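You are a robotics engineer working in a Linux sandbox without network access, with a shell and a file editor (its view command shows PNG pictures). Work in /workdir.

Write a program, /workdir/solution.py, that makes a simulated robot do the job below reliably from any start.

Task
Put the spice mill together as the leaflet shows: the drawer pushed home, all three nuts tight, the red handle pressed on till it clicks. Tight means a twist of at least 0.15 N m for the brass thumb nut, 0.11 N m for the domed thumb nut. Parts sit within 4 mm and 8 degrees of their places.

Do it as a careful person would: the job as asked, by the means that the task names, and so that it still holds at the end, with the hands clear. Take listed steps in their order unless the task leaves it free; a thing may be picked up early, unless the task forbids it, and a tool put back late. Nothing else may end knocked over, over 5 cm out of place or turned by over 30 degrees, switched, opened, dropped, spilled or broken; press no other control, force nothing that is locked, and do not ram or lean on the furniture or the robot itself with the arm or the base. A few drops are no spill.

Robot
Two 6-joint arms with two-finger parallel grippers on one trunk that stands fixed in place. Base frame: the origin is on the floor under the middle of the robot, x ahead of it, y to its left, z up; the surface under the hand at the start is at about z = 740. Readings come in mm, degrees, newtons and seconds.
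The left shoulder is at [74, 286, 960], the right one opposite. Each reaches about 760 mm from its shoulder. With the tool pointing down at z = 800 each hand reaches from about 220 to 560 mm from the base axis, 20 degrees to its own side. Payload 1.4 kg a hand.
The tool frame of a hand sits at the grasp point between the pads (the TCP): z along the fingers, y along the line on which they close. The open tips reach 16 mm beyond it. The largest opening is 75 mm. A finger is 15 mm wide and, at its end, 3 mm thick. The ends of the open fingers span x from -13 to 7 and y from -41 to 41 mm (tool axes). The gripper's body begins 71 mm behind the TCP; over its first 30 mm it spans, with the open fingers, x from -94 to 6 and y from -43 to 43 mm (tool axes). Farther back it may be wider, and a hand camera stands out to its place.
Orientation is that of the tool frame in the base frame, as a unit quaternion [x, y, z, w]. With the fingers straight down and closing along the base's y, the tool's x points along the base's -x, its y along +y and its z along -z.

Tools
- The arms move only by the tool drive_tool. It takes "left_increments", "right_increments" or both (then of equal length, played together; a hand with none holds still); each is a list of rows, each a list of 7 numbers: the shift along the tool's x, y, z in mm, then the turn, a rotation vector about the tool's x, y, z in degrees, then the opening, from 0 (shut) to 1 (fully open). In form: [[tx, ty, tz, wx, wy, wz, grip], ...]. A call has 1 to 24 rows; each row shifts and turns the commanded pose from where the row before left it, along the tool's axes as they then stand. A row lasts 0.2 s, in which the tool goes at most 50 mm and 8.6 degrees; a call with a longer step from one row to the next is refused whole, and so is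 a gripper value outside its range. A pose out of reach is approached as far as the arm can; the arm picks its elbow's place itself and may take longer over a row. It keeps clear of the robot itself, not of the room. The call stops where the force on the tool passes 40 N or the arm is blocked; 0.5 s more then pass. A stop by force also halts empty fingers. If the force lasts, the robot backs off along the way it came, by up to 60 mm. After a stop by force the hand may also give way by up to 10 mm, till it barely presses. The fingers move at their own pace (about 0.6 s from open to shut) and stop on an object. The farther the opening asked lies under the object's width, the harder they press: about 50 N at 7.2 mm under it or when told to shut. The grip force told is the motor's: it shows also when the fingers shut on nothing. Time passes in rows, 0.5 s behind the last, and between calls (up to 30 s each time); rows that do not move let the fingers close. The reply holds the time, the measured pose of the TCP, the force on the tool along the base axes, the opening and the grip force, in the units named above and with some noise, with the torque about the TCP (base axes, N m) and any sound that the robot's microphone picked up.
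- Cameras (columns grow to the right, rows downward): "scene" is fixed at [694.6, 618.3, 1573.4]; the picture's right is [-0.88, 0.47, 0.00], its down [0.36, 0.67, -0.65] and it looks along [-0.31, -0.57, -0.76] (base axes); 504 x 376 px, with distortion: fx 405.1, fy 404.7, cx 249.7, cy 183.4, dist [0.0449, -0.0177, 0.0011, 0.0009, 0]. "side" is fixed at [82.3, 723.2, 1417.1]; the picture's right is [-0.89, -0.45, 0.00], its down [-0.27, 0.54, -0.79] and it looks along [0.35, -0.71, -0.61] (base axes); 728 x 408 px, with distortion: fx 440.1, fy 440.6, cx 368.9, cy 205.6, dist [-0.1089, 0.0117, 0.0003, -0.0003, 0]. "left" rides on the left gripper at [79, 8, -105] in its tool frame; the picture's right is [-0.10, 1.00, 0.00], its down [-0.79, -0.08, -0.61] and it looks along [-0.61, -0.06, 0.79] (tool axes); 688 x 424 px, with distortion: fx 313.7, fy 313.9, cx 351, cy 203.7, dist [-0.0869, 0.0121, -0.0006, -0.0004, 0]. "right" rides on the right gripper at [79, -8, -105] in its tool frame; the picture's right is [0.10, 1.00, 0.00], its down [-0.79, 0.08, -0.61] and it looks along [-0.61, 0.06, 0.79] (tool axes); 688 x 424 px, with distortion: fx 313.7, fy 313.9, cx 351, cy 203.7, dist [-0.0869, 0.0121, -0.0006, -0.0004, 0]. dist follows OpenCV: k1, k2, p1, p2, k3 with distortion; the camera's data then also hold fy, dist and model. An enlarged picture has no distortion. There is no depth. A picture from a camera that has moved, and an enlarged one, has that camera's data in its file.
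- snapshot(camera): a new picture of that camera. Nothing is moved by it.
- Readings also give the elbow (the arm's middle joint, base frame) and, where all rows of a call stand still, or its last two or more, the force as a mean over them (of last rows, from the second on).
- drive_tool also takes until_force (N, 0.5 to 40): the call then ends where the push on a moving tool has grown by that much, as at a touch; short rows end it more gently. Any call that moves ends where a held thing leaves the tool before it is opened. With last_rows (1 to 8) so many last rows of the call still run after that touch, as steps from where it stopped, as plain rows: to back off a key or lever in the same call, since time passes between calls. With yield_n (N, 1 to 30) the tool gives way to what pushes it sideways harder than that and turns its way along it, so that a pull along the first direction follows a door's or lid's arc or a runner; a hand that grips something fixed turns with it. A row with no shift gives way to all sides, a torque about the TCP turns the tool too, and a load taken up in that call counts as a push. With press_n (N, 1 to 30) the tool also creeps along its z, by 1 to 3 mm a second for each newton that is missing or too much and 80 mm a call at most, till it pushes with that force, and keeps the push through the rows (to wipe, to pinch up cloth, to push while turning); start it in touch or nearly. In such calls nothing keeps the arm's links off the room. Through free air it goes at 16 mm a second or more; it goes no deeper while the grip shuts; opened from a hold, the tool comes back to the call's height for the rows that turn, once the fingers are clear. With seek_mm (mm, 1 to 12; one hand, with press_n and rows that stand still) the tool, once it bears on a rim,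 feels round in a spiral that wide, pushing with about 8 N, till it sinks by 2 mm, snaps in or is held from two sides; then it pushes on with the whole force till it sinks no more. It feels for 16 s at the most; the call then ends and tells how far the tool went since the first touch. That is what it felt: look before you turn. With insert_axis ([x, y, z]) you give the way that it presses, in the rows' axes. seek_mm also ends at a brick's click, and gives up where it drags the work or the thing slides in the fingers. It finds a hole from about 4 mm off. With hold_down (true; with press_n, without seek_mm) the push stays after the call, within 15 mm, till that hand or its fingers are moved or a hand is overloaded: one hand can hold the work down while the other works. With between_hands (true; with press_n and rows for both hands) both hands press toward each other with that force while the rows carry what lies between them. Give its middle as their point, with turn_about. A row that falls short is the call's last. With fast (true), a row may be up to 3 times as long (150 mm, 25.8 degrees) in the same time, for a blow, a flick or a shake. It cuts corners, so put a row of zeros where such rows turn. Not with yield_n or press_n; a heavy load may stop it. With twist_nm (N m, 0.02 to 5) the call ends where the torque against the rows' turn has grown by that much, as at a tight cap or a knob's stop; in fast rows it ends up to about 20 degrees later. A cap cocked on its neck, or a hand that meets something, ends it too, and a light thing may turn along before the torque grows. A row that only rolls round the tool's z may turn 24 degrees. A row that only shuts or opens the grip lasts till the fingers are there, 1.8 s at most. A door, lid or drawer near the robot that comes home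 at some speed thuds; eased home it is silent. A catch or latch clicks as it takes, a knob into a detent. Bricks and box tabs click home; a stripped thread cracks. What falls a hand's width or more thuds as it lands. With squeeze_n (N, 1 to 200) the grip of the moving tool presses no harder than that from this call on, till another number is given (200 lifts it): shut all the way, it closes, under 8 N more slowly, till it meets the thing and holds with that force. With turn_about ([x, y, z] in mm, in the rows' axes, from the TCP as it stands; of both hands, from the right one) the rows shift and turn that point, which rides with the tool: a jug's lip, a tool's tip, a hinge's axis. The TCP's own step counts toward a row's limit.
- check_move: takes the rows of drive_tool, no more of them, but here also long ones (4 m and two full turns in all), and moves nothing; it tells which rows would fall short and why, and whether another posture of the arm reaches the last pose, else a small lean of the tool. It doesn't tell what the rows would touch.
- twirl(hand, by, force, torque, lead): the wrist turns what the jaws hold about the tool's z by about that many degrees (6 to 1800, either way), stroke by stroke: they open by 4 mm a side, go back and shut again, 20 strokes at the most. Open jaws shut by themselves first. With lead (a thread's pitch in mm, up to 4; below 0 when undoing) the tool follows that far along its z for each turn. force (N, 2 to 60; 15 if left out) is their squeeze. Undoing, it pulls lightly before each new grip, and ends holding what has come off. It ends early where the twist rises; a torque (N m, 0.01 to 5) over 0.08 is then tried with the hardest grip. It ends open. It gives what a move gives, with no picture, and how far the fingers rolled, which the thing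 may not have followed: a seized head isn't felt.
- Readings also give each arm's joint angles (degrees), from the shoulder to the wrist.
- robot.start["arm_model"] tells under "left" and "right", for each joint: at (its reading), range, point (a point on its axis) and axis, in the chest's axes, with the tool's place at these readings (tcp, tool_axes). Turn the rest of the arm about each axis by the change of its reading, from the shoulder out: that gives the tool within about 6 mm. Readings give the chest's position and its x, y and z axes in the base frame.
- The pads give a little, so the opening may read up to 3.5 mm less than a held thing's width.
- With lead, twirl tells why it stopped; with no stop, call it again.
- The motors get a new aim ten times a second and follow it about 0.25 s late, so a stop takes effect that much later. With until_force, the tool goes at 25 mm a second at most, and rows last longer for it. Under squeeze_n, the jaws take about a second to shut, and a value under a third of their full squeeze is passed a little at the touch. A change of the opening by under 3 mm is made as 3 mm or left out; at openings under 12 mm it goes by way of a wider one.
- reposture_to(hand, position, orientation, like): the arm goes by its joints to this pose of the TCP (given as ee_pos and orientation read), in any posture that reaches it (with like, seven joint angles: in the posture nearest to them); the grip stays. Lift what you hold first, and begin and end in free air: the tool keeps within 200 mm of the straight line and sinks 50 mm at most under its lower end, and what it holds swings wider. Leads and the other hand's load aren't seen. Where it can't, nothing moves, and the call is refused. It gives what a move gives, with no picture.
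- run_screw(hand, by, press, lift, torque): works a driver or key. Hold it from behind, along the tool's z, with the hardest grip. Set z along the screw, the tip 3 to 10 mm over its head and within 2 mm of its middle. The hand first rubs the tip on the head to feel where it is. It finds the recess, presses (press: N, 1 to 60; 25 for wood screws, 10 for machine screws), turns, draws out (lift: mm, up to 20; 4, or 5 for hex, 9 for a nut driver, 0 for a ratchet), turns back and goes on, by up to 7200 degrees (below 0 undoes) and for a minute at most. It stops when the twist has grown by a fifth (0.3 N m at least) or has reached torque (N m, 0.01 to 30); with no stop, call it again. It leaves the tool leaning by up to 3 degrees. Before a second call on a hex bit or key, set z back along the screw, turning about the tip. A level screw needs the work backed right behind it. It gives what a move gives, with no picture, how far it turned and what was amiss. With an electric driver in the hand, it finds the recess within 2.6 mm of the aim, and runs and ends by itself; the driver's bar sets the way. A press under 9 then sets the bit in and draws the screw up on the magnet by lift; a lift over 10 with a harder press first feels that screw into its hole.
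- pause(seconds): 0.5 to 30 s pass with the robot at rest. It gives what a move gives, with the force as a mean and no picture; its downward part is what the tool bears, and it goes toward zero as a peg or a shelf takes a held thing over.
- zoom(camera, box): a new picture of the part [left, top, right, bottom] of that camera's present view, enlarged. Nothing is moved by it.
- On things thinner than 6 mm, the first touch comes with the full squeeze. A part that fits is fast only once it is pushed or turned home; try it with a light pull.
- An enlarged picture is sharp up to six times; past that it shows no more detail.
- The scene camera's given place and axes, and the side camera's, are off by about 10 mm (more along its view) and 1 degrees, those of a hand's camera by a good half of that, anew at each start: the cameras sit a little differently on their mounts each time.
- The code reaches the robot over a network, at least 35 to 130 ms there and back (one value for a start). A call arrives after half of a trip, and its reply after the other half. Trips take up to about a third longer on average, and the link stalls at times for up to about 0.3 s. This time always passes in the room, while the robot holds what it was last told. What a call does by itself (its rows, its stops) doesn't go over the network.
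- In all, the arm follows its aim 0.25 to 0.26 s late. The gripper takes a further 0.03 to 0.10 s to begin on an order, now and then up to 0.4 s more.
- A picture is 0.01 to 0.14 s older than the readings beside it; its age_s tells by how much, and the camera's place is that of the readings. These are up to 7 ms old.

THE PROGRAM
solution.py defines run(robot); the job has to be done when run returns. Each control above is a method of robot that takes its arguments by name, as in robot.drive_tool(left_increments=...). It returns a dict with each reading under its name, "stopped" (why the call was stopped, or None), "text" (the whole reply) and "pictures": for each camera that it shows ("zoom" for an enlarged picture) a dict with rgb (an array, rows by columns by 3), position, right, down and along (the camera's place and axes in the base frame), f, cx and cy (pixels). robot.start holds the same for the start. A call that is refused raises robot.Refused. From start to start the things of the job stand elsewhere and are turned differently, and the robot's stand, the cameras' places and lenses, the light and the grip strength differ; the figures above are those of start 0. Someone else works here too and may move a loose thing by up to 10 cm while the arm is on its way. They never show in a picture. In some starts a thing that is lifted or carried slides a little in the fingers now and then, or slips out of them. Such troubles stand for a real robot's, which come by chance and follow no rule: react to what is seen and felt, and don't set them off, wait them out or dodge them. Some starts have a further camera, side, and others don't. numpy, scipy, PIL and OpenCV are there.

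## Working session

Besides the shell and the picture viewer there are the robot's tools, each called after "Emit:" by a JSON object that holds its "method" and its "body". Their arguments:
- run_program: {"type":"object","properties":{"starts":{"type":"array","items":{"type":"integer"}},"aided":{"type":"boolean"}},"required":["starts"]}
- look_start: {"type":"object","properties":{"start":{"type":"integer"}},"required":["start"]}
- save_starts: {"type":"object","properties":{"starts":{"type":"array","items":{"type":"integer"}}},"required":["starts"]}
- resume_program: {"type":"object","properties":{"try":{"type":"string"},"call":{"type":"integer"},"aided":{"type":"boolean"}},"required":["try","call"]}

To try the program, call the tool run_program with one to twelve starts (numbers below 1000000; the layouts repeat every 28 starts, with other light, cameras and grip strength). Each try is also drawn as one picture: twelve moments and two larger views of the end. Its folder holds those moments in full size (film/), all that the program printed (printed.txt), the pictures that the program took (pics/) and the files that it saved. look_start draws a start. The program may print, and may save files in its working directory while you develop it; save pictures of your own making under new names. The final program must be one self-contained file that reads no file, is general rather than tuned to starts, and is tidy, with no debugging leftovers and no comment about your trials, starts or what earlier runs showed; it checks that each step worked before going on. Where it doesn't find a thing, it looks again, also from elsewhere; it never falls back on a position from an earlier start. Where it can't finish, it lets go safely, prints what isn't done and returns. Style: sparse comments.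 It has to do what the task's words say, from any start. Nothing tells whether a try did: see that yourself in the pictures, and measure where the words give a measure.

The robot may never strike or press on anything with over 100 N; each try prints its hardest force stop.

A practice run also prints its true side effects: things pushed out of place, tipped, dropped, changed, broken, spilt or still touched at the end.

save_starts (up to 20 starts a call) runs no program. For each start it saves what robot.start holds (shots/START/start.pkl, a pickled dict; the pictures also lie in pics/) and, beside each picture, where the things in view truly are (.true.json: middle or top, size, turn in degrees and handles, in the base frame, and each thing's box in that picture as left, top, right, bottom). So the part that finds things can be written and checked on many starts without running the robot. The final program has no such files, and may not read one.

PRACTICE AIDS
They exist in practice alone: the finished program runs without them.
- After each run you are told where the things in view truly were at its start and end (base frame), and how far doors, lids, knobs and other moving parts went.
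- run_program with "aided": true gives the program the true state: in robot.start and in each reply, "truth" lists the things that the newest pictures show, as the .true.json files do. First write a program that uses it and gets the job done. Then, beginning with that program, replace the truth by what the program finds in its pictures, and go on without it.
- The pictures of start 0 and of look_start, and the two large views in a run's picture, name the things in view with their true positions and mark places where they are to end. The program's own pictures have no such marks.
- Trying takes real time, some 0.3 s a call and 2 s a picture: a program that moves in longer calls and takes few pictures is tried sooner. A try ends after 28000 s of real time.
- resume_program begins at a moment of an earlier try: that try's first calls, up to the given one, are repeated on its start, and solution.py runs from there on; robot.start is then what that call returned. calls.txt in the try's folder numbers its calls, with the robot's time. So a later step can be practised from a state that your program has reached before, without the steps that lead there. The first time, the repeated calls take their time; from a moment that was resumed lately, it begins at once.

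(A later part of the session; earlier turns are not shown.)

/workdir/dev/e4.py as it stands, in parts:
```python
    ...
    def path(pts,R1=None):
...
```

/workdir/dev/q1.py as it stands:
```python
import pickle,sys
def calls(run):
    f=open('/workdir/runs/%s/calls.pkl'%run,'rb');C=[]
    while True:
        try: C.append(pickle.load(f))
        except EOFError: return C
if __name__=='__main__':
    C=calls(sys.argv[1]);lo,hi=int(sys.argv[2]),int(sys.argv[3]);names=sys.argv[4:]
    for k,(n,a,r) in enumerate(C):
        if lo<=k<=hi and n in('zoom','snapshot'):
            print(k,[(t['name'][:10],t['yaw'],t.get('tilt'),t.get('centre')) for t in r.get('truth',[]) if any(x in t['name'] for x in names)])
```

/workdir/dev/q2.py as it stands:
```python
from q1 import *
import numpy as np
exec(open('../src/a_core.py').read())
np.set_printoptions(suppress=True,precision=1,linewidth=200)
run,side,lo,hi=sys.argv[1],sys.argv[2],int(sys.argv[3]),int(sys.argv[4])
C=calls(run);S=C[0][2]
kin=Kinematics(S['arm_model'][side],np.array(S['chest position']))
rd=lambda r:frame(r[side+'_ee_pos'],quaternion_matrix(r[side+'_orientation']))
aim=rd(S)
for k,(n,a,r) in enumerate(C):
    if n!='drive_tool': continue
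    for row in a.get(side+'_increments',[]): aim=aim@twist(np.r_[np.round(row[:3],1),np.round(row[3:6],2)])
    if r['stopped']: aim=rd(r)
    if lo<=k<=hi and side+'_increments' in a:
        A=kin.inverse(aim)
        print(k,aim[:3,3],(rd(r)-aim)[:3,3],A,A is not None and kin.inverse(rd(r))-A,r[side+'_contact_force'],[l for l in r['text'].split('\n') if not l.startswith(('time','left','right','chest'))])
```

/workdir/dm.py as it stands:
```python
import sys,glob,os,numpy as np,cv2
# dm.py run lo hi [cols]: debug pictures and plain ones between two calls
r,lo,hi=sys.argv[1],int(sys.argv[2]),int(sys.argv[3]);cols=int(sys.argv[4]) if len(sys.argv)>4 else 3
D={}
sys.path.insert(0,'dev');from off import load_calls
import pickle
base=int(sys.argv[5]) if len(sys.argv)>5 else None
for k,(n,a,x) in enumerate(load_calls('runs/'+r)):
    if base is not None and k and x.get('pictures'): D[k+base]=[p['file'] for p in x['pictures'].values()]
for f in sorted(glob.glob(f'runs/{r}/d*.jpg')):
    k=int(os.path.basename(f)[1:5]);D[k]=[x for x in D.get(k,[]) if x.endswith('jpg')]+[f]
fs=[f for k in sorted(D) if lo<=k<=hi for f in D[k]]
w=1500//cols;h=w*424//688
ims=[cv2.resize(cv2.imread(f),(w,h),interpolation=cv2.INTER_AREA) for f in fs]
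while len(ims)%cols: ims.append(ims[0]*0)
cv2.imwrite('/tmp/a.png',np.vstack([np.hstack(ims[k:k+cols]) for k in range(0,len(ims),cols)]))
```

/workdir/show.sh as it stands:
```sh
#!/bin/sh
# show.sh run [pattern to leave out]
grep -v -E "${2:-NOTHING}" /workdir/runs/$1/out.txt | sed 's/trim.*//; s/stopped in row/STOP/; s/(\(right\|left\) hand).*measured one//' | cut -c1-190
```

```bash
cd /workdir; for s in 31 35 41; do echo "#### $s"; ./show.sh 031_start$s 'mill \[|press |lag' | sed -n '/===== step 18/,$p' | head -42 | cut -c1-130; done; cd dev; python3 q1.py 031_start37 766 784 red 'iron c' | cut -c1-200;  python3 q1.py 031_start40 853 896 red 'iron c' | cut -c1-200; cd ..; python3 dm.py 031_start37 769 784 3
```

```text
#### 31
[795 1514s] ===== step 18 put the handle on
[797 1517s] crank 0.76 -90.15 [  0.27  -0.13 147.75] droop 3.36 2
[797 1517s] route handle right -50 1.36 2.01 True [ 353.33 -164.08  891.99] 1.0
[799 1522s] examine handle [0.52] [ 513.67 -402.73  762.71] [-2.32  0.56 -0.28] 0.0
[804 1530s] pick handle right -50 off [ 1.81 -1.01 -0.04] width 24.6
[808 1539s] load handle [0.73] (array([-1.84, -0.07, -1.23]), array([-0.07,  3.01, -0.11]))
[813 1548s] load handle [0.69] (array([ 0.16, -0.02, -0.28]), array([-0.05,  0.39, -0.1 ]))
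[813 1548s] above [ 1.49 -0.29 16.67]
[815 1551s] load handle [0.7] (array([ 0.2 , -0.02, -0.23]), array([-0.04,  0.34, -0.12]))
[815 1551s] above [ 0.11 -1.22 18.72]
[819 1559s] load handle [0.68] (array([ 0.14, -0.02, -0.17]), array([-0.05,  0.24, -0.13]))
[819 1559s] above [ 0.34  0.39 18.93]
[820 1561s] sink 8 [ 3.89 -0.15 13.72]
[821 1566s] wiggle 2.5 [-0.44 -0.04 14.77] [-1.1 -0.2  1. ]
[822 1567s] sink 8 [ 2.92  0.21 13.59]
[823 1572s] wiggle 5.0 [-1.64  0.59 10.42] [-0.5 -0.2 -0.3]
[824 1574s] sink 8 [ 0.03 -0.32  5.77]
[825 1575s] sink 1 [ 0.14  1.19 -0.42]
[827 1577s] >> drive_tool heard: thud
[829 1578s] crank 0.78 -79.99 [  0.35  -0.43 147.81] droop 2.61 2
[830 1578s] on mill handle 0.07 [ 15.6  -87.45 152.51] [ 0.04  0.05 -0.  ]
[834 1584s] on mill handle 0.18 [ 15.34 -87.22 153.32] [-0.15 -0.39  0.16]
[834 1584s] on mill handle 0.16 [ 15.61 -87.62 159.01] [ 0.23 -0.13  0.01]
[834 1584s] on mill handle 0.1 [ 15.11 -86.94 169.2 ] [-0.6  -0.58 -0.05]
[834 1584s] TROUBLE Trouble('the handle is not on its seat') stack:2063 < put_on_handle:2067 < attempt:2103
[847 1605s] crank 0.72 -79.64 [  0.03  -0.76 147.52] droop 4.03 2
[847 1605s] route handle right -50 1.9 2.17 True [ 369.25 -162.15  890.59] 1.0
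[850 1614s] examine handle [0.64] [ 492.62 -219.57  752.16] [-0.19 -1.47 -0.19] 0.01
[855 1622s] pick handle right -50 off [ 1.91 -0.92  0.52] width 24.6
[858 1630s] load handle [0.7] (array([-1.56, -0.08, -0.11]), array([-0.05,  1.07, -0.01]))
[863 1639s] load handle [0.68] (array([-0.22,  0.04,  0.22]), array([-0.05, -0.43, -0.09]))
[863 1639s] above [-0.16 -0.85 16.67]
[867 1647s] load handle [0.71] (array([-0.13,  0.02,  0.16]), array([-0.06, -0.34, -0.04]))
[867 1647s] above [-0.35  0.28 17.76]
[868 1649s] sink 8 [-0.25  0.16  6.44]
[869 1650s] sink 1 [ 0.62 -0.37 -0.89]
[873 1654s] crank 0.43 -79.05 [  0.05  -0.83 147.54] droop 3.97 37
[874 1654s] on mill handle 0.8 [ 17.17 -88.33 148.54] [0.43 0.51 0.08]
[874 1654s] === state 18 cpu 147
[876 1662s] crank 0.59 -79.92 [  0.1   -0.74 147.62] droop 3.28 2
[883 1674s] >> drive_tool heard: snap
[888 1682s] swung [ 1.27  0.29 -0.18] [4.1 0.8 0.7]
#### 35
[731 1448s] ===== step 18 put the handle on
[733 1451s] crank 0.74 -90.61 [  0.02   0.2  147.73] droop 3.0 2
[733 1451s] route handle right 180 0.58 0.59 False [380.74 -11.24 753.07] 0.0
[735 1464s] examine handle [0.83] [ 392.73 -332.98  763.47] [-5.9  -2.04  0.4 ] -0.0
[740 1473s] pick handle right 180 off [ 1.29 -0.64  1.81] width 32.5
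[743 1480s] load handle [0.79] (array([-2.03,  0.28, -2.07]), array([ 0.95,  0.5 , -0.33]))
[745 1483s] put down handle right 180 [-4.82 -3.7  -1.32] [-1.5 -0.8  6.1]
[748 1487s] route handle right 55 1.46 2.14 True [ 403.23 -249.02  892.83] 1.0
[750 1491s] examine handle [0.76] [362.12  -4.17 751.58] [-2.02 -0.76 -1.48] -0.0
[755 1500s] pick handle right 55 off [-1.    1.57  1.14] width 25.0
[759 1510s] load handle [0.89] (array([1.38, 0.14, 0.8 ]), array([-0.07, -0.58,  0.18]))
[764 1519s] load handle [0.87] (array([ 0.09,  0.04, -0.25]), array([-0.21, -0.17,  0.36]))
[764 1519s] above [ 0.82  0.07 18.94]
[768 1527s] load handle [0.87] (array([ 0.03, -0.  , -0.04]), array([-0.11, -0.07,  0.18]))
[768 1527s] above [ 1.86 -1.52 18.29]
[772 1535s] load handle [0.87] (array([-0., -0.,  0.]), array([-0.05, -0.05,  0.09]))
[772 1535s] above [ 1.33  0.64 19.  ]
[773 1537s] sink 8 [ 4.77  1.48 11.52]
[774 1542s] wiggle 2.5 [-0.49  0.15 11.48] [-0.6 -0.7  1.2]
[775 1543s] sink 8 [ 4.1   0.3  11.33]
[776 1549s] wiggle 5.0 [ 0.92  0.86 11.45] [ 0.9 -0.1  1.6]
[777 1550s] sink 8 [ 4.88  0.6  11.24]
[779 1551s] load handle [0.91] (array([-0.08, -0.01,  0.22]), array([ 0.02,  0.04, -0.01]))
[784 1561s] load handle [0.88] (array([ 0.02,  0.01, -0.15]), array([ 0.02, -0.1 ,  0.01]))
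[784 1561s] above [ 0.8  -0.34 18.78]
[788 1569s] load handle [0.87] (array([ 0.01, -0.  , -0.03]), array([ 0.03, -0.05, -0.01]))
[788 1569s] above [ 0.85 -0.31 17.99]
[792 1577s] load handle [0.86] (array([-0., -0., -0.]), array([ 0.01, -0.04, -0.  ]))
[792 1577s] above [ 0.21  0.47 18.44]
[793 1579s] sink 8 [ 5.73  0.38 11.5 ]
[794 1584s] wiggle 2.5 [-0.63 -0.54 11.71] [-0.5 -0.1  0.7]
[795 1585s] sink 8 [ 4.61  0.98 11.28]
[796 1590s] wiggle 5.0 [-0.64  0.27 11.74] [-1.5 -1.3  0.9]
[797 1591s] sink 8 [ 4.21  0.15 11.48]
[799 1593s] load handle [0.9] (array([-0.06, -0.03,  0.27]), array([ 0.02,  0.06, -0.03]))
[804 1602s] load handle [0.88] (array([ 0.05,  0.04, -0.25]), array([ 0.07, -0.08, -0.02]))
[804 1602s] above [-0.64 -1.23 18.15]
[808 1610s] load handle [0.88] (array([ 0.02, -0.01, -0.05]), array([ 0.05, -0.04, -0.04]))
[808 1610s] above [-0.2   0.08 17.95]
[809 1612s] sink 8 [ 5.54  1.61 11.54]
[810 1618s] wiggle 2.5 [ 0.67  0.05 11.76] [-0.7 -0.3  0.7]
[811 1619s] sink 8 [ 4.28  0.79 11.33]
#### 41
769 [('iron crank', -95.0, 4, [363.0, -149.0, 896.0]), ('red crank ', 149.0, 176, [354.0, -193.0, 924.0])]
774 [('iron crank', -93.0, 5, [364.0, -150.0, 896.0]), ('red crank ', 149.0, 173, [357.0, -194.0, 922.0])]
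783 [('iron crank', -87.0, 5, [369.0, -150.0, 896.0]), ('red crank ', 75.0, 83, [-329.0, -404.0, 14.0])]
784 [('iron crank', -87.0, 5, [369.0, -150.0, 896.0]), ('red crank ', 72.0, 88, [-331.0, -406.0, 13.0])]
855 [('iron crank', -91.0, 4, [358.0, -113.0, 896.0]), ('red crank ', 55.0, 178, [355.0, -158.0, 929.0])]
860 [('iron crank', -91.0, 4, [358.0, -113.0, 896.0]), ('red crank ', 55.0, 173, [359.0, -158.0, 926.0])]
864 [('iron crank', -91.0, 4, [358.0, -113.0, 896.0]), ('red crank ', 55.0, 173, [359.0, -158.0, 927.0])]
874 [('iron crank', -89.0, 5, [359.0, -113.0, 896.0]), ('red crank ', 55.0, 173, [360.0, -159.0, 935.0])]
876 [('iron crank', -89.0, 5, [359.0, -113.0, 896.0]), ('red crank ', 55.0, 172, [360.0, -159.0, 927.0])]
879 [('iron crank', -89.0, 5, [359.0, -113.0, 896.0]), ('red crank ', 55.0, 172, [361.0, -159.0, 926.0])]
883 [('iron crank', -89.0, 5, [359.0, -113.0, 896.0]), ('red crank ', 55.0, 173, [360.0, -159.0, 927.0])]
890 [('iron crank', -89.0, 5, [359.0, -113.0, 896.0]), ('red crank ', 55.0, 173, [361.0, -158.0, 934.0])]
895 [('iron crank', -89.0, 5, [359.0, -113.0, 896.0]), ('red crank ', 55.0, 173, [361.0, -159.0, 928.0])]
```

View /tmp/a.png

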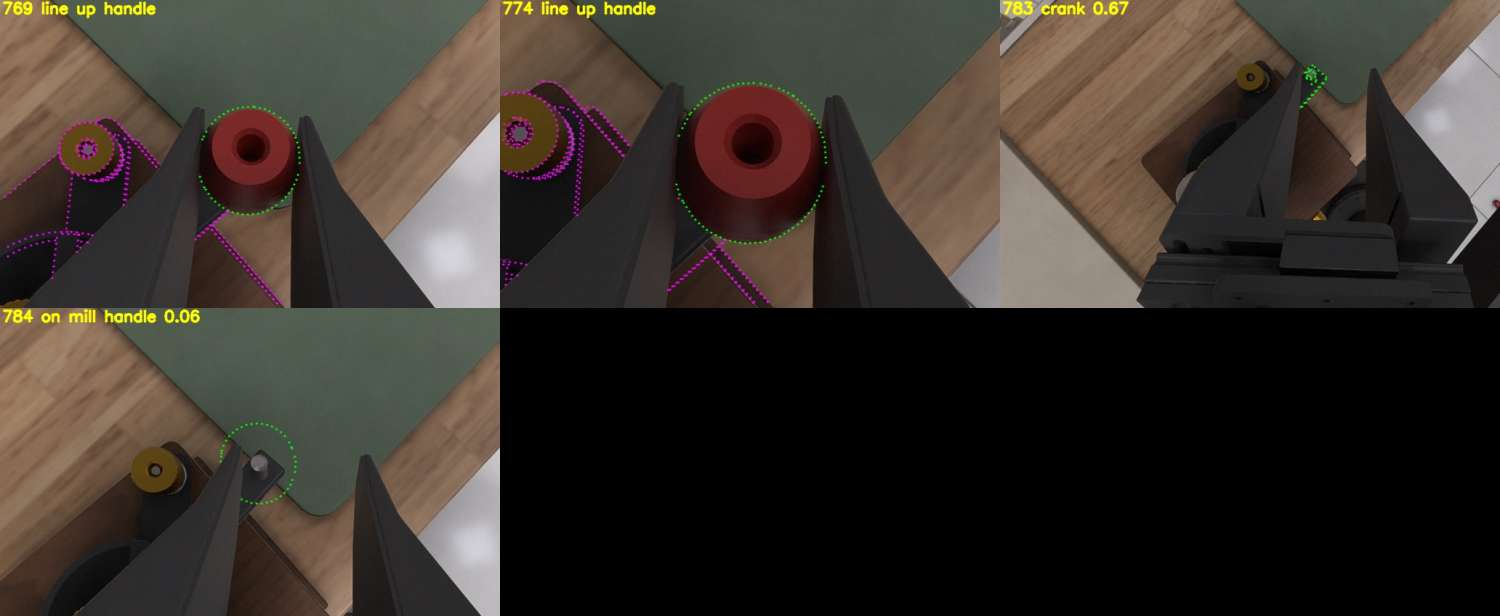

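```bash
cd /workdir; cd dev; python3 q1.py 031_start35 748 900 red 'iron c' | cut -c1-200; cd ..;  ./show.sh 031_start35 'mill \[|press |lag|load' | sed -n '/^\[811/,$p' | head -50 | cut -c1-130;  python3 dm.py 031_start35 759 793 3
```

```text
750 [('iron crank', -90.0, 3, [412.0, -195.0, 897.0]), ('red crank ', -134.0, 90, [364.0, 5.0, 753.0])]
759 [('iron crank', -90.0, 3, [412.0, -195.0, 897.0]), ('red crank ', 120.0, 3, [410.0, -240.0, 931.0])]
764 [('iron crank', -91.0, 4, [411.0, -196.0, 896.0]), ('red crank ', 120.0, 4, [411.0, -243.0, 926.0])]
768 [('iron crank', -91.0, 4, [411.0, -196.0, 896.0]), ('red crank ', 120.0, 4, [410.0, -243.0, 926.0])]
772 [('iron crank', -91.0, 4, [411.0, -196.0, 896.0]), ('red crank ', 120.0, 4, [408.0, -241.0, 927.0])]
779 [('iron crank', -89.0, 4, [413.0, -196.0, 896.0]), ('red crank ', 120.0, 3, [407.0, -242.0, 934.0])]
784 [('iron crank', -89.0, 4, [413.0, -196.0, 896.0]), ('red crank ', 120.0, 4, [411.0, -242.0, 927.0])]
788 [('iron crank', -89.0, 4, [413.0, -196.0, 896.0]), ('red crank ', 120.0, 3, [410.0, -240.0, 926.0])]
792 [('iron crank', -89.0, 4, [413.0, -196.0, 896.0]), ('red crank ', 120.0, 3, [409.0, -239.0, 927.0])]
799 [('iron crank', -87.0, 5, [415.0, -196.0, 896.0]), ('red crank ', 120.0, 3, [410.0, -240.0, 934.0])]
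804 [('iron crank', -87.0, 5, [415.0, -196.0, 896.0]), ('red crank ', 120.0, 3, [412.0, -241.0, 927.0])]
808 [('iron crank', -87.0, 5, [415.0, -196.0, 896.0]), ('red crank ', 120.0, 3, [412.0, -240.0, 926.0])]
820 [('iron crank', -85.0, 5, [416.0, -196.0, 896.0]), ('red crank ', -133.0, 90, [360.0, 1.0, 786.0])]
827 [('iron crank', -85.0, 5, [416.0, -196.0, 896.0]), ('red crank ', -133.0, 90, [359.0, -3.0, 753.0])]
829 [('iron crank', -85.0, 5, [416.0, -196.0, 896.0]), ('red crank ', -133.0, 90, [359.0, -3.0, 753.0])]
831 [('iron crank', -85.0, 5, [416.0, -196.0, 896.0]), ('red crank ', -133.0, 90, [359.0, -3.0, 753.0])]
840 [('iron crank', -85.0, 5, [416.0, -196.0, 896.0]), ('red crank ', 70.0, 1, [418.0, -238.0, 928.0])]
845 [('iron crank', -86.0, 4, [415.0, -196.0, 896.0]), ('red crank ', 70.0, 4, [418.0, -241.0, 925.0])]
849 [('iron crank', -86.0, 4, [415.0, -196.0, 896.0]), ('red crank ', 70.0, 4, [416.0, -243.0, 925.0])]
853 [('iron crank', -86.0, 4, [415.0, -196.0, 896.0]), ('red crank ', 70.0, 4, [416.0, -241.0, 925.0])]
861 [('iron crank', -87.0, 5, [415.0, -196.0, 896.0]), ('red crank ', 70.0, 5, [417.0, -243.0, 904.0])]
862 [('iron crank', -87.0, 5, [415.0, -196.0, 896.0]), ('red crank ', 70.0, 5, [417.0, -243.0, 904.0])]
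864 [('iron crank', -87.0, 5, [415.0, -196.0, 896.0]), ('red crank ', 70.0, 5, [417.0, -243.0, 904.0])]
866 [('iron crank', -87.0, 5, [415.0, -196.0, 896.0]), ('red crank ', 70.0, 5, [417.0, -243.0, 904.0])]
868 [('iron crank', -87.0, 5, [415.0, -196.0, 896.0]), ('red crank ', 70.0, 5, [417.0, -243.0, 904.0])]
885 [('iron crank', -90.0, 4, [413.0, -196.0, 896.0]), ('red crank ', 71.0, 4, [413.0, -242.0, 904.0])]
887 [('iron crank', -90.0, 4, [413.0, -196.0, 896.0]), ('red crank ', 71.0, 4, [413.0, -242.0, 904.0])]
889 [('iron crank', -90.0, 4, [413.0, -196.0, 896.0]), ('red crank ', 71.0, 4, [413.0, -242.0, 904.0])]
[811 1619s] sink 8 [ 4.28  0.79 11.33]
[812 1624s] wiggle 5.0 [ 0.15  0.37 11.55] [-1.  -0.7  1.5]
[813 1625s] sink 8 [ 4.1   0.18 11.52]
[814 1626s] TROUBLE Trouble('the handle does not go down') stack:2050 < put_on_handle:2067 < attempt:2103
[822 1641s] put down handle right 55 [-1.59 -1.   -1.86] [-0.7 -1.7  3.6]
[827 1648s] crank 0.64 -85.44 [  0.01   0.03 147.79] droop 3.75 2
[827 1648s] route handle right 55 1.46 2.15 True [ 411.57 -250.8   891.59] 1.0
[829 1652s] examine handle [0.72] [356.49 -12.19 750.98] [-5.64 -8.02 -0.6 ] -0.0
[829 1652s] route handle right 55 1.44 2.15 True [ 411.57 -250.8   891.59] 1.0
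[831 1654s] examine handle [0.76] [356.6  -11.87 751.1 ] [0.11 0.31 0.12] 0.0
[836 1662s] pick handle right 55 off [-0.69  0.83  0.9 ] width 24.8
[845 1682s] above [ 0.99  1.08 18.64]
[849 1690s] above [-0.89 -0.6  18.02]
[853 1698s] above [-0.87  0.64 18.44]
[854 1700s] sink 8 [ 6.1   1.23 12.63]
[855 1705s] wiggle 2.5 [ 0.38 -0.4  11.98] [-0.6 -1.  -0.3]
[856 1706s] sink 8 [-0.9  -1.51  4.74]
[857 1708s] sink 1 [-0.68 -0.31 -1.91]
[861 1711s] crank 0.64 -87.93 [ -0.09   0.43 147.47] droop 4.11 2
[862 1711s] on mill handle 0.86 [  3.59 -89.03 147.19] [ 0.96  0.65 -0.1 ]
[866 1719s] on mill handle 0.87 [  2.62 -88.93 148.14] [-0.17  0.08  0.11]
[866 1719s] on mill handle 0.86 [  2.6  -88.95 148.35] [-0.04  0.05  0.05]
[866 1719s] on mill handle 0.34 [  2.82 -89.33 157.65] [ 1.28 -0.3  -0.06]
[866 1719s] === state 18 cpu 143
[868 1722s] crank 0.61 -89.07 [  0.28   0.12 147.46] droop 3.28 2
[875 1734s] >> drive_tool heard: snap
[880 1742s] swung [-1.28 -0.85 -3.67] [-2.6 -0.7 -0.8]
[883 1745s] === state 19 cpu 144
[883 1745s] ===== step 20 turn the crank to its place
[885 1747s] crank 0.67 -90.5 [  0.36  -0.07 148.03] droop 3.67 2
[885 1747s] === state 20 cpu 145
[885 1747s] ===== step 21 check the drawer and clear the hands
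[889 1753s] on mill drawer 0.63 [-62.47   0.47  11.36] [-0.27 -0.8  -0.33]
[889 1753s] on mill drawer 0.63 [-62.51   0.45  11.37] [-0.26 -0.76 -0.33]
[889 1753s] on mill drawer 0.28 [-70.56  -1.    12.02] [-0.3   1.11 -0.98]
[889 1753s] on mill drawer 0.23 [-84.94   0.2   12.31] [ 0.13 -0.99 -0.45]
[889 1753s] on mill drawer 0.18 [-88.87   0.33  12.1 ] [ 1.26 -2.71 -0.99]
[889 1753s] on mill drawer 0.19 [-99.83  -0.05  11.64] [-0.76  0.43  0.35]
[889 1753s] on mill drawer 0.24 [-107.2     0.03   11.89] [-1.67  0.84 -2.18]
[890 1758s] === state 21 cpu 147
```

View /tmp/a.png

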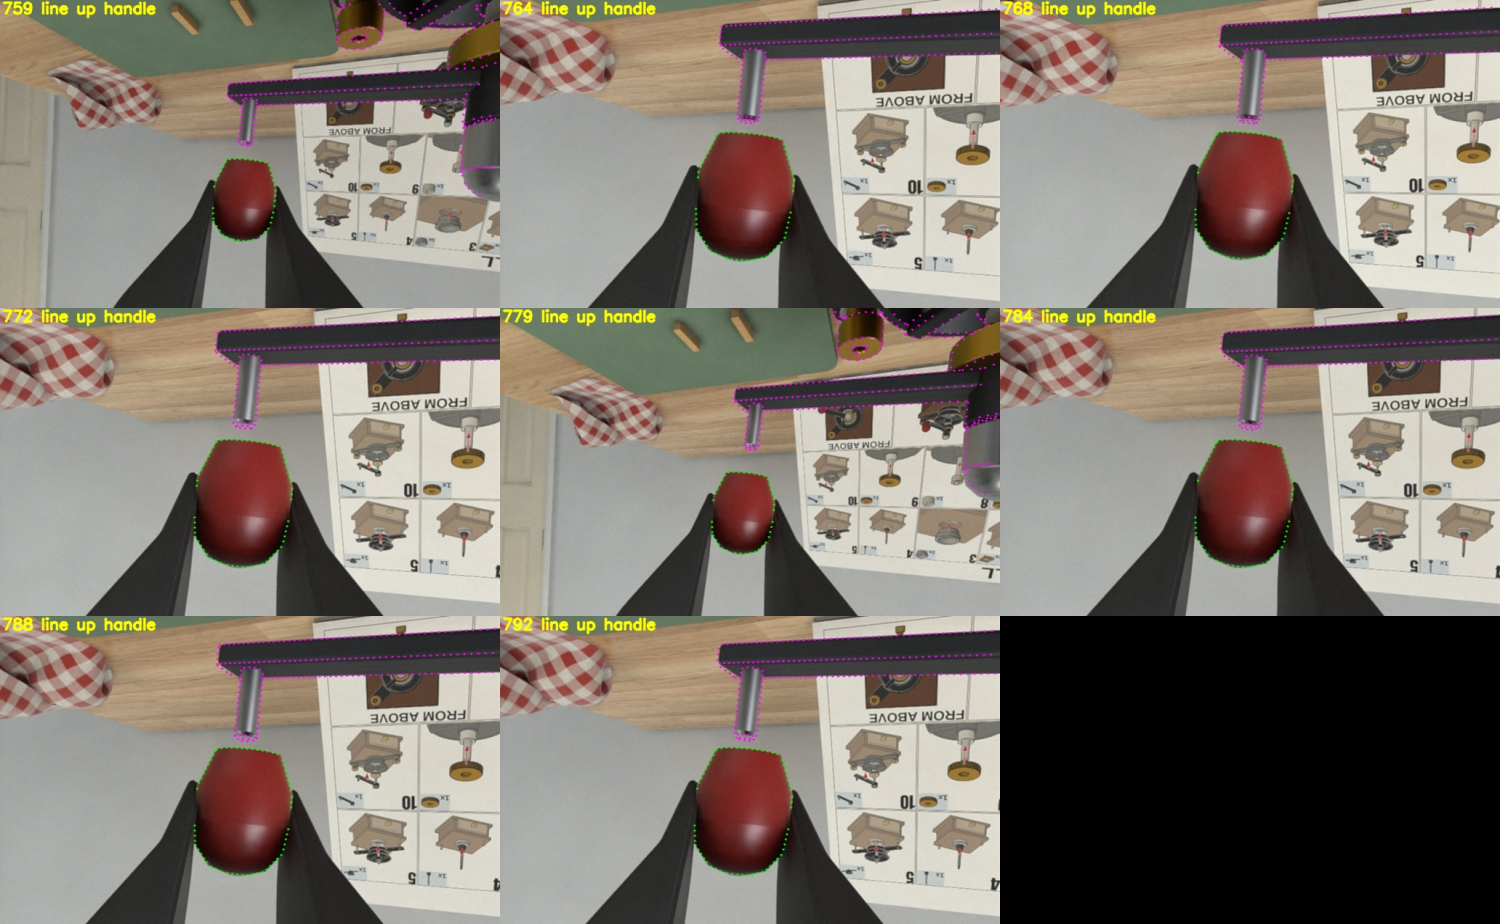

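```bash
cd /workdir; ./show.sh 031_start31 'mill \[|press |load|on mill' | sed -n '/^\[874/,$p' | head -60 | cut -c1-130; ./show.sh 031_start37 'load' | grep -B9 -A4 -m1 'missed a nut' | cut -c1-150; cd dev;  python3 q1.py 031_start31 874 990 'iron c' wooden| cut -c1-200; cd ..; ./show.sh 031_start40 'mill \[' | grep -A26 'step 17' | cut -c1-120
```

```text
[874 1654s] === state 18 cpu 147
[876 1662s] crank 0.59 -79.92 [  0.1   -0.74 147.62] droop 3.28 2
[883 1674s] >> drive_tool heard: snap
[885 1678s] lag -8.57 0.0 [-8.56 -0.66  2.33] [ 2.5 -0.4  0. ]
[886 1680s] lag -5.58 -8.0 [-5.58 -0.45  1.44] [ 3.6  0.6 -0.3]
[887 1681s] lag -2.72 -15.08 [-2.72 -0.58  0.65] [ 3.2  1.  -0.6]
[888 1682s] lag -1.27 -19.31 [-1.27 -0.29  0.18] [4.1 0.8 0.7]
[888 1682s] swung [ 1.27  0.29 -0.18] [4.1 0.8 0.7]
[891 1685s] === state 19 cpu 149
[891 1685s] ===== step 20 turn the crank to its place
[893 1687s] crank 0.67 -82.95 [  0.27  -0.27 147.71] droop 3.55 2
[895 1690s] crank 0.59 -82.95 [  0.21  -0.26 147.65] droop 3.91 2
[899 1697s] lag -6.14 0.0 [-6.11 -0.72  4.34] [ 1.7  1.1 -1.2]
[900 1698s] lag -3.95 -7.64 [-3.93 -0.82  4.32] [ 2.5  1.9 -0.9]
[901 1700s] lag -1.41 -13.1 [-1.39 -1.25  3.16] [ 5.2  0.9 -2.9]
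[902 1700s] lag -0.37 -16.0 [-0.36 -0.84  2.63] [ 3.8  1.6 -3.2]
[902 1700s] swung [ 0.36  0.84 -2.63] [ 3.8  1.6 -3.2]
[907 1706s] crank 0.66 -85.28 [  0.2   -0.33 147.71] droop 3.22 2
[909 1708s] crank 0.59 -85.27 [  0.16  -0.31 147.56] droop 3.36 2
[913 1715s] lag -2.91 0.0 [-2.89 -0.45  3.97] [ 0.5  0.2 -0.2]
[914 1716s] lag -1.38 -4.41 [-1.37 -0.47  3.32] [ 2.   1.2 -0.9]
[915 1717s] lag -0.34 -7.29 [-0.32 -0.56  3.47] [1.3 1.4 0. ]
[915 1717s] swung [ 0.32  0.56 -3.47] [1.3 1.4 0. ]
[920 1722s] crank 0.68 -85.81 [  0.03  -0.42 147.48] droop 3.47 2
[922 1725s] crank 0.59 -85.63 [ -0.03  -0.37 147.43] droop 3.77 2
[926 1732s] lag -2.98 0.0 [-2.95 -0.46  4.18] [ 1.8  1.7 -0.8]
[927 1733s] lag -1.64 -4.48 [-1.62 -0.77  4.23] [2.5 0.9 0.6]
[928 1734s] lag -0.7 -7.62 [-0.68 -0.77  3.67] [ 3.5  1.1 -0.2]
[928 1734s] swung [ 0.68  0.77 -3.67] [ 3.5  1.1 -0.2]
[933 1739s] crank 0.68 -86.37 [  0.15  -0.35 147.64] droop 2.75 2
[933 1739s] === state 20 cpu 155
[933 1739s] ===== step 21 check the drawer and clear the hands
[938 1750s] === state 21 cpu 157
[507 955s] stroke 9 1313.24 0.04 0.0
[511 966s] stroke 10 1477.45 0.1 -0.02
[514 970s] stroke 11 1487.76 -0.02 0.02
[518 980s] stroke 12 1652.38 0.0 0.0
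[521 988s] mill [0.69] [-0.5  -1.36 -0.65] [ 0.28  0.17 -2.08]
[524 992s] stroke 13 1817.0 -0.04 0.05
[528 1002s] stroke 14 1981.78 0.01 0.03
[532 1012s] stroke 15 2146.56 0.04 0.02
[533 1016s] >> drive_tool STOP 13 
[535 1020s] TROUBLE Trouble('the fingers missed a nut') take:1673 < probe:1677 < tighten_brass:1730 < attempt:2103
[540 1026s] strokes right 0 64 160
[542 1027s] mill [0.59] [ 1.41 -4.68 -0.97] [ 0.33  0.12 -3.42]
[545 1032s] stroke 1 0.0 0.32 0.17
[548 1034s] mill [0.63] [-0.55  0.93 -0.46] [0.43 0.21 0.26]
874 [('wooden mil', -90.0, 0, [349.0, -74.0, 790.0]), ('iron crank', -79.0, 5, [357.0, -117.0, 896.0])]
876 [('wooden mil', -90.0, 0, [349.0, -74.0, 790.0]), ('iron crank', -79.0, 5, [357.0, -117.0, 896.0])]
893 [('wooden mil', -90.0, 0, [349.0, -74.0, 790.0]), ('iron crank', -82.0, 4, [354.0, -117.0, 896.0])]
895 [('wooden mil', -90.0, 0, [349.0, -74.0, 790.0]), ('iron crank', -82.0, 4, [354.0, -117.0, 896.0])]
907 [('wooden mil', -90.0, 0, [349.0, -74.0, 790.0]), ('iron crank', -85.0, 4, [353.0, -118.0, 896.0])]
909 [('wooden mil', -90.0, 0, [349.0, -74.0, 790.0]), ('iron crank', -85.0, 4, [353.0, -118.0, 896.0])]
920 [('wooden mil', -90.0, 0, [349.0, -74.0, 790.0]), ('iron crank', -85.0, 4, [352.0, -118.0, 896.0])]
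922 [('wooden mil', -90.0, 0, [349.0, -74.0, 790.0]), ('iron crank', -85.0, 4, [352.0, -118.0, 896.0])]
933 [('wooden mil', -89.0, 0, [349.0, -75.0, 790.0]), ('iron crank', -85.0, 4, [352.0, -119.0, 896.0])]
935 [('wooden mil', -89.0, 0, [349.0, -75.0, 790.0]), ('iron crank', -85.0, 4, [352.0, -119.0, 896.0])]
937 [('wooden mil', -89.0, 0, [349.0, -75.0, 790.0]), ('iron crank', -85.0, 4, [352.0, -119.0, 896.0])]
[811 1592s] ===== step 17 tighten the domed nut
[813 1597s] crank 0.75 -91.32 [  0.28  -0.16 147.3 ] droop 1.94 2
[813 1597s] hold 34 1.48
[815 1599s] crank 0.77 -91.3 [  0.34  -0.18 147.43] droop 2.64 2
[820 1610s] held 13.3 [-3.89 -4.38 -9.21] [ 0.7  0.  16.6]
[820 1610s] strokes left 42 -64 60
[826 1621s] >> drive_tool STOP 5 
[826 1621s] stroke 1 20.64 [-1.   0.7  2.4]
[830 1628s] >> drive_tool STOP 3 
[830 1628s] stroke 2 2.3 [-0.3 -0.6  2.4]
[834 1635s] >> drive_tool STOP 3 
[834 1635s] stroke 3 2.16 [-1.1 -0.5  3.4]
[836 1637s] rel 157.0 spindle 153.0 [(-84.0, 0), (-87.0, 7)]
[842 1646s] === state 17 cpu 122
[842 1646s] ===== step 18 put the handle on
[844 1650s] crank 0.67 -96.0 [ -0.12  -0.39 147.7 ] droop 2.75 2
[844 1650s] route handle right -50 1.44 2.03 True [ 352.95 -152.51  892.85] 1.0
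[846 1655s] examine handle [0.53] [ 457.62 -549.27  752.5 ] [-0.4   0.74 -0.15] 0.0
[851 1664s] pick handle right -50 off [ 0.49 -0.16 -0.11] width 24.7
[855 1672s] load handle [0.64] (array([-2.24, -0.1 , -0.52]), array([-0.12,  4.98, -0.1 ]))
[860 1682s] load handle [0.61] (array([-0.2 ,  0.1 ,  0.01]), array([-0.11,  0.21, -0.13]))
[860 1682s] above [ 0.88  0.7  17.52]
[864 1690s] load handle [0.61] (array([-0.22,  0.06,  0.2 ]), array([0.15, 0.27, 0.09]))
[864 1690s] above [ 0.11 -0.31 18.28]
[865 1692s] sink 8 [ 1.5  -0.57 10.15]
[866 1697s] wiggle 2.5 [-0.65 -0.55 10.64] [-0.1 -0.8  1.5]
[867 1698s] sink 8 [1.57 0.41 9.52]
```

```bash
cd /workdir/dev; export OMP_NUM_THREADS=1; cat > q5.py <<'E'
from q1 import *
import glob,os,re,collections
cnt=collections.Counter();ex={}
for d in sorted(glob.glob('../runs/%s*'%sys.argv[1])):
  run=os.path.basename(d)
  for k,(n,a,r) in enumerate(calls(run)):
    if n!='drive_tool': continue
    for l in r['text'].split('\n'):
        if not re.match(r'(time|left_|right_|chest)',l):
            key=re.sub(r'[-\d.]+','#',l)[:150];cnt[key]+=1;ex.setdefault(key,[]).append((run[-2:],k))
    keys=set(r)
for k,n in cnt.most_common(): print(n,k,ex[k][:5])
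print(keys)
E
python3 q5.py 031 | cut -c1-260; python3 q2.py 031_start32 left 395 410 | cut -c1-150 | head -5; cat rec.py
```

```text
5093 right joints allow a turn about the tool's z of: [#, #] [('28', 1), ('28', 3), ('28', 5), ('28', 7), ('28', 9)]
1920 left joints allow a turn about the tool's z of: [#, #] [('28', 2), ('28', 24), ('28', 26), ('28', 28), ('28', 30)]
12 stopped in row # (left hand): the torque grew by the amount asked; the commanded pose is now the measured one [('31', 779), ('31', 783), ('31', 787), ('35', 715), ('35', 719)]
9 stopped in row # (right hand): the torque grew by the amount asked; the commanded pose is now the measured one [('31', 476), ('35', 420), ('35', 523), ('37', 533), ('38', 389)]
9 left hand out of reach, approached as far as the arm can: row # (row #: the arm would meet the robot's body; short by # mm and # degrees) [('32', 287), ('32', 288), ('32', 290), ('36', 265), ('36', 266)]
5 right hand out of reach, approached as far as the arm can: row # (row #: the arm can't take that pose from this posture; short by # mm and # degrees) [('34', 376), ('34', 380), ('34', 381), ('34', 385), ('34', 389)]
4 stopped in row # (right hand): the held thing left the tool; the commanded pose is now the measured one [('28', 56), ('28', 302), ('31', 86), ('31', 609)]
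2 heard: snap [('31', 883), ('35', 875)]
2 heard: thud, thud [('37', 781), ('40', 985)]
1 heard: thud [('31', 827)]
1 right hand out of reach, approached as far as the arm can: row # (row #: the arm would meet the robot's body; short by # mm and # degrees) [('34', 189)]
1 heard: thud, thud, thud [('37', 782)]
{'right_ee_pos', 'right_orientation', 'left_joint angles', 'right_ft_torque', "left joints allow a turn about the tool's z of", 'left_elbow', 'right_elbow', 'chest position', 'text', 'left_ee_pos', 'left_finger_force', 'right_joint angles', 'stopped', 'left_or
395 [276.2 272.  816.6] [ 8.5 -1.  36.4] [ -8.6 -10.7 155.2  12.   -4.2  -9.6] [ 0.2 -5.9 -5.6 10.   0.2  0.1] [0.0, -0.2, 0.6] []
397 [276.6 272.4 787.8] [ 9.9 -1.2 36.6] [ -8.7  -2.8 158.1   1.7  -4.4  -9.6] [ 0.3 -8.  -4.7 11.   0.3  0.1] [0.2, -0.3, 0.3] []
398 [276.2 272.3 773.6] [ 8.2 -1.5 36.6] [ -8.7   1.5 159.4  -3.9  -4.4  -9.7] [ 0.  -9.5 -3.9 11.8  0.1 -0. ] [2.3, 0.8, -0.5] []
399 [278.3 272.2 775. ] [ 9.  -0.8 36.6] [ -8.6   1.3 159.1  -3.7  -4.3  -9.7] [ 0.1 -9.  -4.3 12.  -0.   0.1] [0.7, 0.3, 0.2] []
400 [267.9 272.3 766.5] [ 7.8 -0.7 35. ] [ -8.9   2.9 160.6  -5.2  -4.3  -9.9] [-0.  -9.5 -3.8 12.2 -0.2 -0.1] [0.1, -0.3, 0.6] []
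# development only: records the robot's replies for offline replay
import pickle as _pk, time as _time, builtins as _bi
class Recorder:
    def __init__(s, robot):
        s._r=robot; s.Refused=robot.Refused; s.start=robot.start; s.calls=0; s.truth=robot.start.get('truth'); s.now=0
        s._f=open('calls.pkl','wb'); s._put('start',{},robot.start)
    def _put(s,name,k,r):
        r=dict(r)
        r['pictures']={c:{a:b for a,b in p.items() if a!='rgb'} for c,p in r.get('pictures',{}).items()}
        _pk.dump((name,k,r),s._f); s._f.flush()
    def __getattr__(s,name):
        def f(**k):
            try: r=getattr(s._r,name)(**k)
            except s.Refused as e:
                s._put(name,k,{'refused':str(e)}); raise
            s.calls+=1; s._put(name,k,r); s.truth=r.get('truth',s.truth); s.now=r.get('time',s.now)
            odd=[l for l in r.get('text','').split('\n') if l and not l.startswith(('time:','left_','right_','chest','left joints','right joints'))]
            if odd and name not in('zoom','snapshot'): note('>>',name,' | '.join(odd)[:400])
            return r
        return f
_LOG=[None,None]
def note(*a):
    if _LOG[0] is None: _LOG[0]=open('out.txt','w')
    r=_LOG[1]
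    _bi.print('[%d %.0fs]'%(r.calls,r.now) if r is not None else '',*[np.round(x,2) if isinstance(x,(np.ndarray,float,np.floating)) else x for x in a],file=_LOG[0],flush=True)
np.set_printoptions(suppress=True,linewidth=170,precision=2)
def truth(robot,name):
    return [t for t in robot.start['truth'] if name in t['name']]
```

```bash
cd /workdir/dev; export OMP_NUM_THREADS=1; python3 q2.py 031_start34 right 372 381 | cut -c1-330; ../show.sh 031_start34 | grep -E '^\[3[78]' | head -12; cat dry.py; cat t11.py; cat ed.py
```

```text
372 [ 374.6 -742.2  790.6] [ 6.9  2.4 -1.3] [-58.3  70.   38.   61.4 -24.6 -59.1] [ 0.8  1.5 -2.6  1.1  0.1  0.8] [1.1, -1.7, 0.3] []
373 [ 373.4 -747.9  797.6] [ 7.9  1.8 -0.1] [-58.7  68.4  39.7  59.8 -24.6 -59.7] [ 0.9  1.7 -3.3  1.5  0.3  0.9] [-0.5, 0.8, 0.2] []
374 [ 371.9 -749.1  797.7] [ 8.6  3.5 -0.4] [-58.9  68.4  39.7  59.8 -24.7 -59.9] [ 0.9  1.  -1.9  0.7  0.   1.2] [0.2, -0.4, 0.5] []
375 [ 382.3 -754.5  854.2] [ 3.8  5.9 -6.5] [-58.5  74.3  15.3  76.1 -25.4 -59.2] [ 0.8 -0.8  2.9 -1.3  0.5  0.5] [-0.1, 0.0, -1.9] []
376 [ 291.1 -290.7  814.6] [ 102.5 -461.1   79.4] [ 11.6  -2.4 148.4  22.7  26.6  70.5] [ -68.8   71.  -130.1   52.   -51.1 -128. ] [-0.3, 1.3, -1.3] []
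379 [ 291.1 -290.7  814.6] [ 102.5 -461.    79.3] [ 11.6  -2.4 148.4  22.7  26.6  70.5] [ -68.7   70.7 -129.5   51.7  -51.1 -128. ] [-0.3, 0.3, -1.0] []
380 [ 293.2 -291.3  891.5] [  95.8 -449.7    0.1] [ 11.2 -13.6 137.3  44.4  26.4  70.1] [ -68.3   83.2 -121.    34.2  -51.1 -127.3] [-1.0, -1.1, -0.4] []
[374 693s] pick drawer right 26 off [-11.51  -6.41  -7.11] width 12.0
[376 696s] >> drive_tool right hand out of reach, approached as far as the arm can: row 2 (row 2: the arm can't take that pose from this posture; short by 26.0 mm and 2.0 degrees)
[377 696s] load drawer [0.63] (array([ 1.7 ,  0.24, -1.68]), array([ 0.41,  1.3 , -0.77]))
[377 696s] mill [0. 0.] [0. 0. 0.] [0. 0. 0.]
[377 696s] TROUBLE Trouble('the mill is not where it was') sight_mill:1422 < line_up:1577 < slide_drawer:1954 < fit_drawer:2008 < attempt:2103
[380 699s] >> drive_tool right hand out of reach, approached as far as the arm can: row 3 (row 3: the arm can't take that pose from this posture; short by 12.0 mm and 0.0 degrees)
[381 700s] >> drive_tool right hand out of reach, approached as far as the arm can: row 1 (row 1: the arm can't take that pose from this posture; short by 10.0 mm and 0.0 degrees)
[385 712s] >> drive_tool right hand out of reach, approached as far as the arm can: row 1 (row 1: the arm can't take that pose from this posture; short by 35.0 mm and 3.0 degrees)
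[386 712s] load drawer [0.6] (array([ 0.13, -0.03, -0.22]), array([ 0.36,  0.13, -0.03]))
[388 715s] put down drawer right 26 [21.64 -7.76 75.45] [-1.9  4.1 -1.1]
[389 716s] >> drive_tool right hand out of reach, approached as far as the arm can: row 2 (row 2: the arm can't take that pose from this posture; short by 12.0 mm and 1.0 degrees)
# dry run on an ideal robot without pictures: checks planning only
from v import *
src=source()+open('rec.py').read()+open('aid.py').read()+open('dbg.py').read()
exec(compile(src,'all','exec'));open('/tmp/all.py','w').write(src)
def note(*a):
    if a[0] in SHOW or a[0]=='route' and not a[6]: print(' ',*[np.round(x,1) if isinstance(x,(np.ndarray,float,np.floating)) else x for x in a])
SHOW=os.environ.get('SHOW','tight way,TROUBLE,strokes,hold').split(',')
def DEBUG(*a): pass
def dump(*a): pass
class Ideal:
    class Refused(Exception): pass
    def __init__(s,st):
        s.start=st;s.r=dict(st,stopped=None,text='');s.T={n:frame(st[n+'_ee_pos'],quaternion_matrix(st[n+'_orientation'])) for n in('left','right')};s.t=0;s.pics=0;s.want={'left':0,'right':0}
    def drive_tool(s,**k):
        from scipy.spatial.transform import Rotation
        s.r=dict(s.r,heard='snap',stopped='twist' if k.get('twist_nm') and 'left_increments' in k else None)
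        for n in s.T:
            rows=k.get(n+'_increments')
            if not rows: continue
            s.t+=.2*len(rows)+.6
            for r in rows:
                assert norm(r[:3])<=50 and norm(r[3:6])<=(25.8 if k.get('fast') else 8.6)
                s.T[n]=s.T[n]@twist(r[:6])
            s.r[n+'_ee_pos']=s.T[n][:3,3];s.r[n+'_orientation']=Rotation.from_matrix(s.T[n][:3,:3]).as_quat()
            s.r[n+'_grip_width']=rows[-1][6]*75 if rows[-1][6] else s.want[n];s.r[n+'_finger_force']=0 if rows[-1][6] else 50;s.r[n+'_ft_torque']=[0,0,.2]
        return s.r
_pinch=Hand.pinch
def pinch(self,w): R.want[self.name]=w-1;return _pinch(self,w)
Hand.pinch=pinch
def look(self,*a): R.pics+=1;return type("V",(),{"tool":self.pose})
Hand.look=look;Hand.give=lambda s,a:np.zeros(6)
for n in('inspect','sight_mill','sight_load','sight_crank'): setattr(Assembler,n,lambda *a,**k:1)
def measure(self,part,seat,way,hand=None):
    if not hand: self.views_of(apply(self.body.pose@seat,part.cloud),2,180+part.radius/2,part,pad=40)
    return (part.seat-seat)[:3,3]@unit(way) if part.name=='drawer' else 0
Assembler.measure=measure
_probe=Strokes.probe
def probe(s): _probe(s);s.n=getattr(s,'n',0)+s.span;return .3*(s.n>2200)
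Strokes.probe=probe
if __name__=='__main__':
  for S in map(int,sys.argv[1:]):
    R=Ideal(pickle.load(open(f'/workdir/shots/{S}/start.pkl','rb')));t=time.time();print('start',S)
    B=Assembler(R);from_truth(B,shot_truth(S))
    if any(p.pose is None for p in B.parts.values()): print('  missing',[p.name for p in B.parts.values() if p.pose is None]);continue
    B.work(1);print('  robot time %.0f, pictures %d, cpu %.0f'%(R.t,R.pics,time.time()-t),B.body.pose[:3,3],round(heading(B.body.pose[:3,0])))
# whole find_all on the recorded surveys, against the truth
from w import *
import v as _v;_v.note=lambda *a:S.update({a[1]:a[-1]} if a[0]=='found' else {})
N={'body':'wooden mill','spindle':'burr spindle','crank':'iron crank','washer':'washer','hopper':'iron hopper','drawer':'mill drawer','wheel':'brass setting','brass nut':'brass thumb','handle':'red crank','spacer':'white spacer','ring burr':'ring burr','domed nut':'domed'}
for d in sys.argv[1:] or sorted(glob.glob('/workdir/runs/031_start*'))+sorted(glob.glob('/workdir/runs/028_start*')):
    run=d.split('/')[-1];S={}
    try: B=World(run,'calibrated')
    except Exception as e: continue
    V=[B.view(k) for k in range(1,47) if B.C[k][0]=='snapshot']
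    T=list({(t['name'],tuple(np.round(np.array(t['centre'])/15))):t for v in V for t in v.truth or []}.values())
    t=time.time();D=B.find_all(V);P=[]
    for p in B.parts.values():
        key=N[p.name.replace('first ','').replace('second ','')];c=[t for t in T if t['name'].startswith(key)]
        if p.pose is None: print('   none',p.name);continue
        t_=min(c,key=lambda t:norm(t['centre']-p.middle));P.append((p,t_))
    A=np.array([p.middle for p,_ in P]);Q=np.array([t['centre'] for _,t in P]);ok=np.linalg.norm(A-Q,axis=1)<30
    X=np.c_[A,np.ones(len(A))][:,[0,1,3]];R=Q-A-X@np.linalg.lstsq(X[ok],(Q-A)[ok],rcond=None)[0]
    bad=[(p.name,r.round(),S[p.name].round(2),t['tilt'],round(angle(p.pose[:3,2],UP))) for (p,t),r in zip(P,R) if norm(r)>5 or abs((abs(wrap(t['tilt'],180)) if p.flips else t['tilt'])-(abs(wrap(angle(p.pose[:3,2],UP),180)) if p.flips else angle(p.pose[:3,2],UP)))>8]
    print(run,'doubtful',[(p.name,S[p.name][:3].round(2)) for p in D],'BAD',bad,'%.0f'%(time.time()-t),flush=True)
def sub(path, pairs):
    path='/workdir/src/'+path
    s=open(path).read()
    for a,b in pairs:
        assert s.count(a)==1,(path,a,s.count(a))
        s=s.replace(a,b)
    open(path,'w').write(s)
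def swap(path, start, end, new):
    path='/workdir/src/'+path
    s=open(path).read()
    assert s.count(start)==1,(start,s.count(start))
    a=s.index(start);b=s.index(end,a+1) if end else len(s)
    open(path,'w').write(s[:a]+new+s[b:])Traceback (most recent call last):
  File "/workdir/dev/q2.py", line 16, in <module>
    print(k,aim[:3,3],(rd(r)-aim)[:3,3],A,A is not None and kin.inverse(rd(r))-A,r[side+'_contact_force'],[l for l in r['text'].split('\n') if not l.startswith(('time','left','right','chest'))])
                                                            ~~~~~~~~~~~~~~~~~~^~
TypeError: unsupported operand type(s) for -: 'NoneType' and 'float'
```

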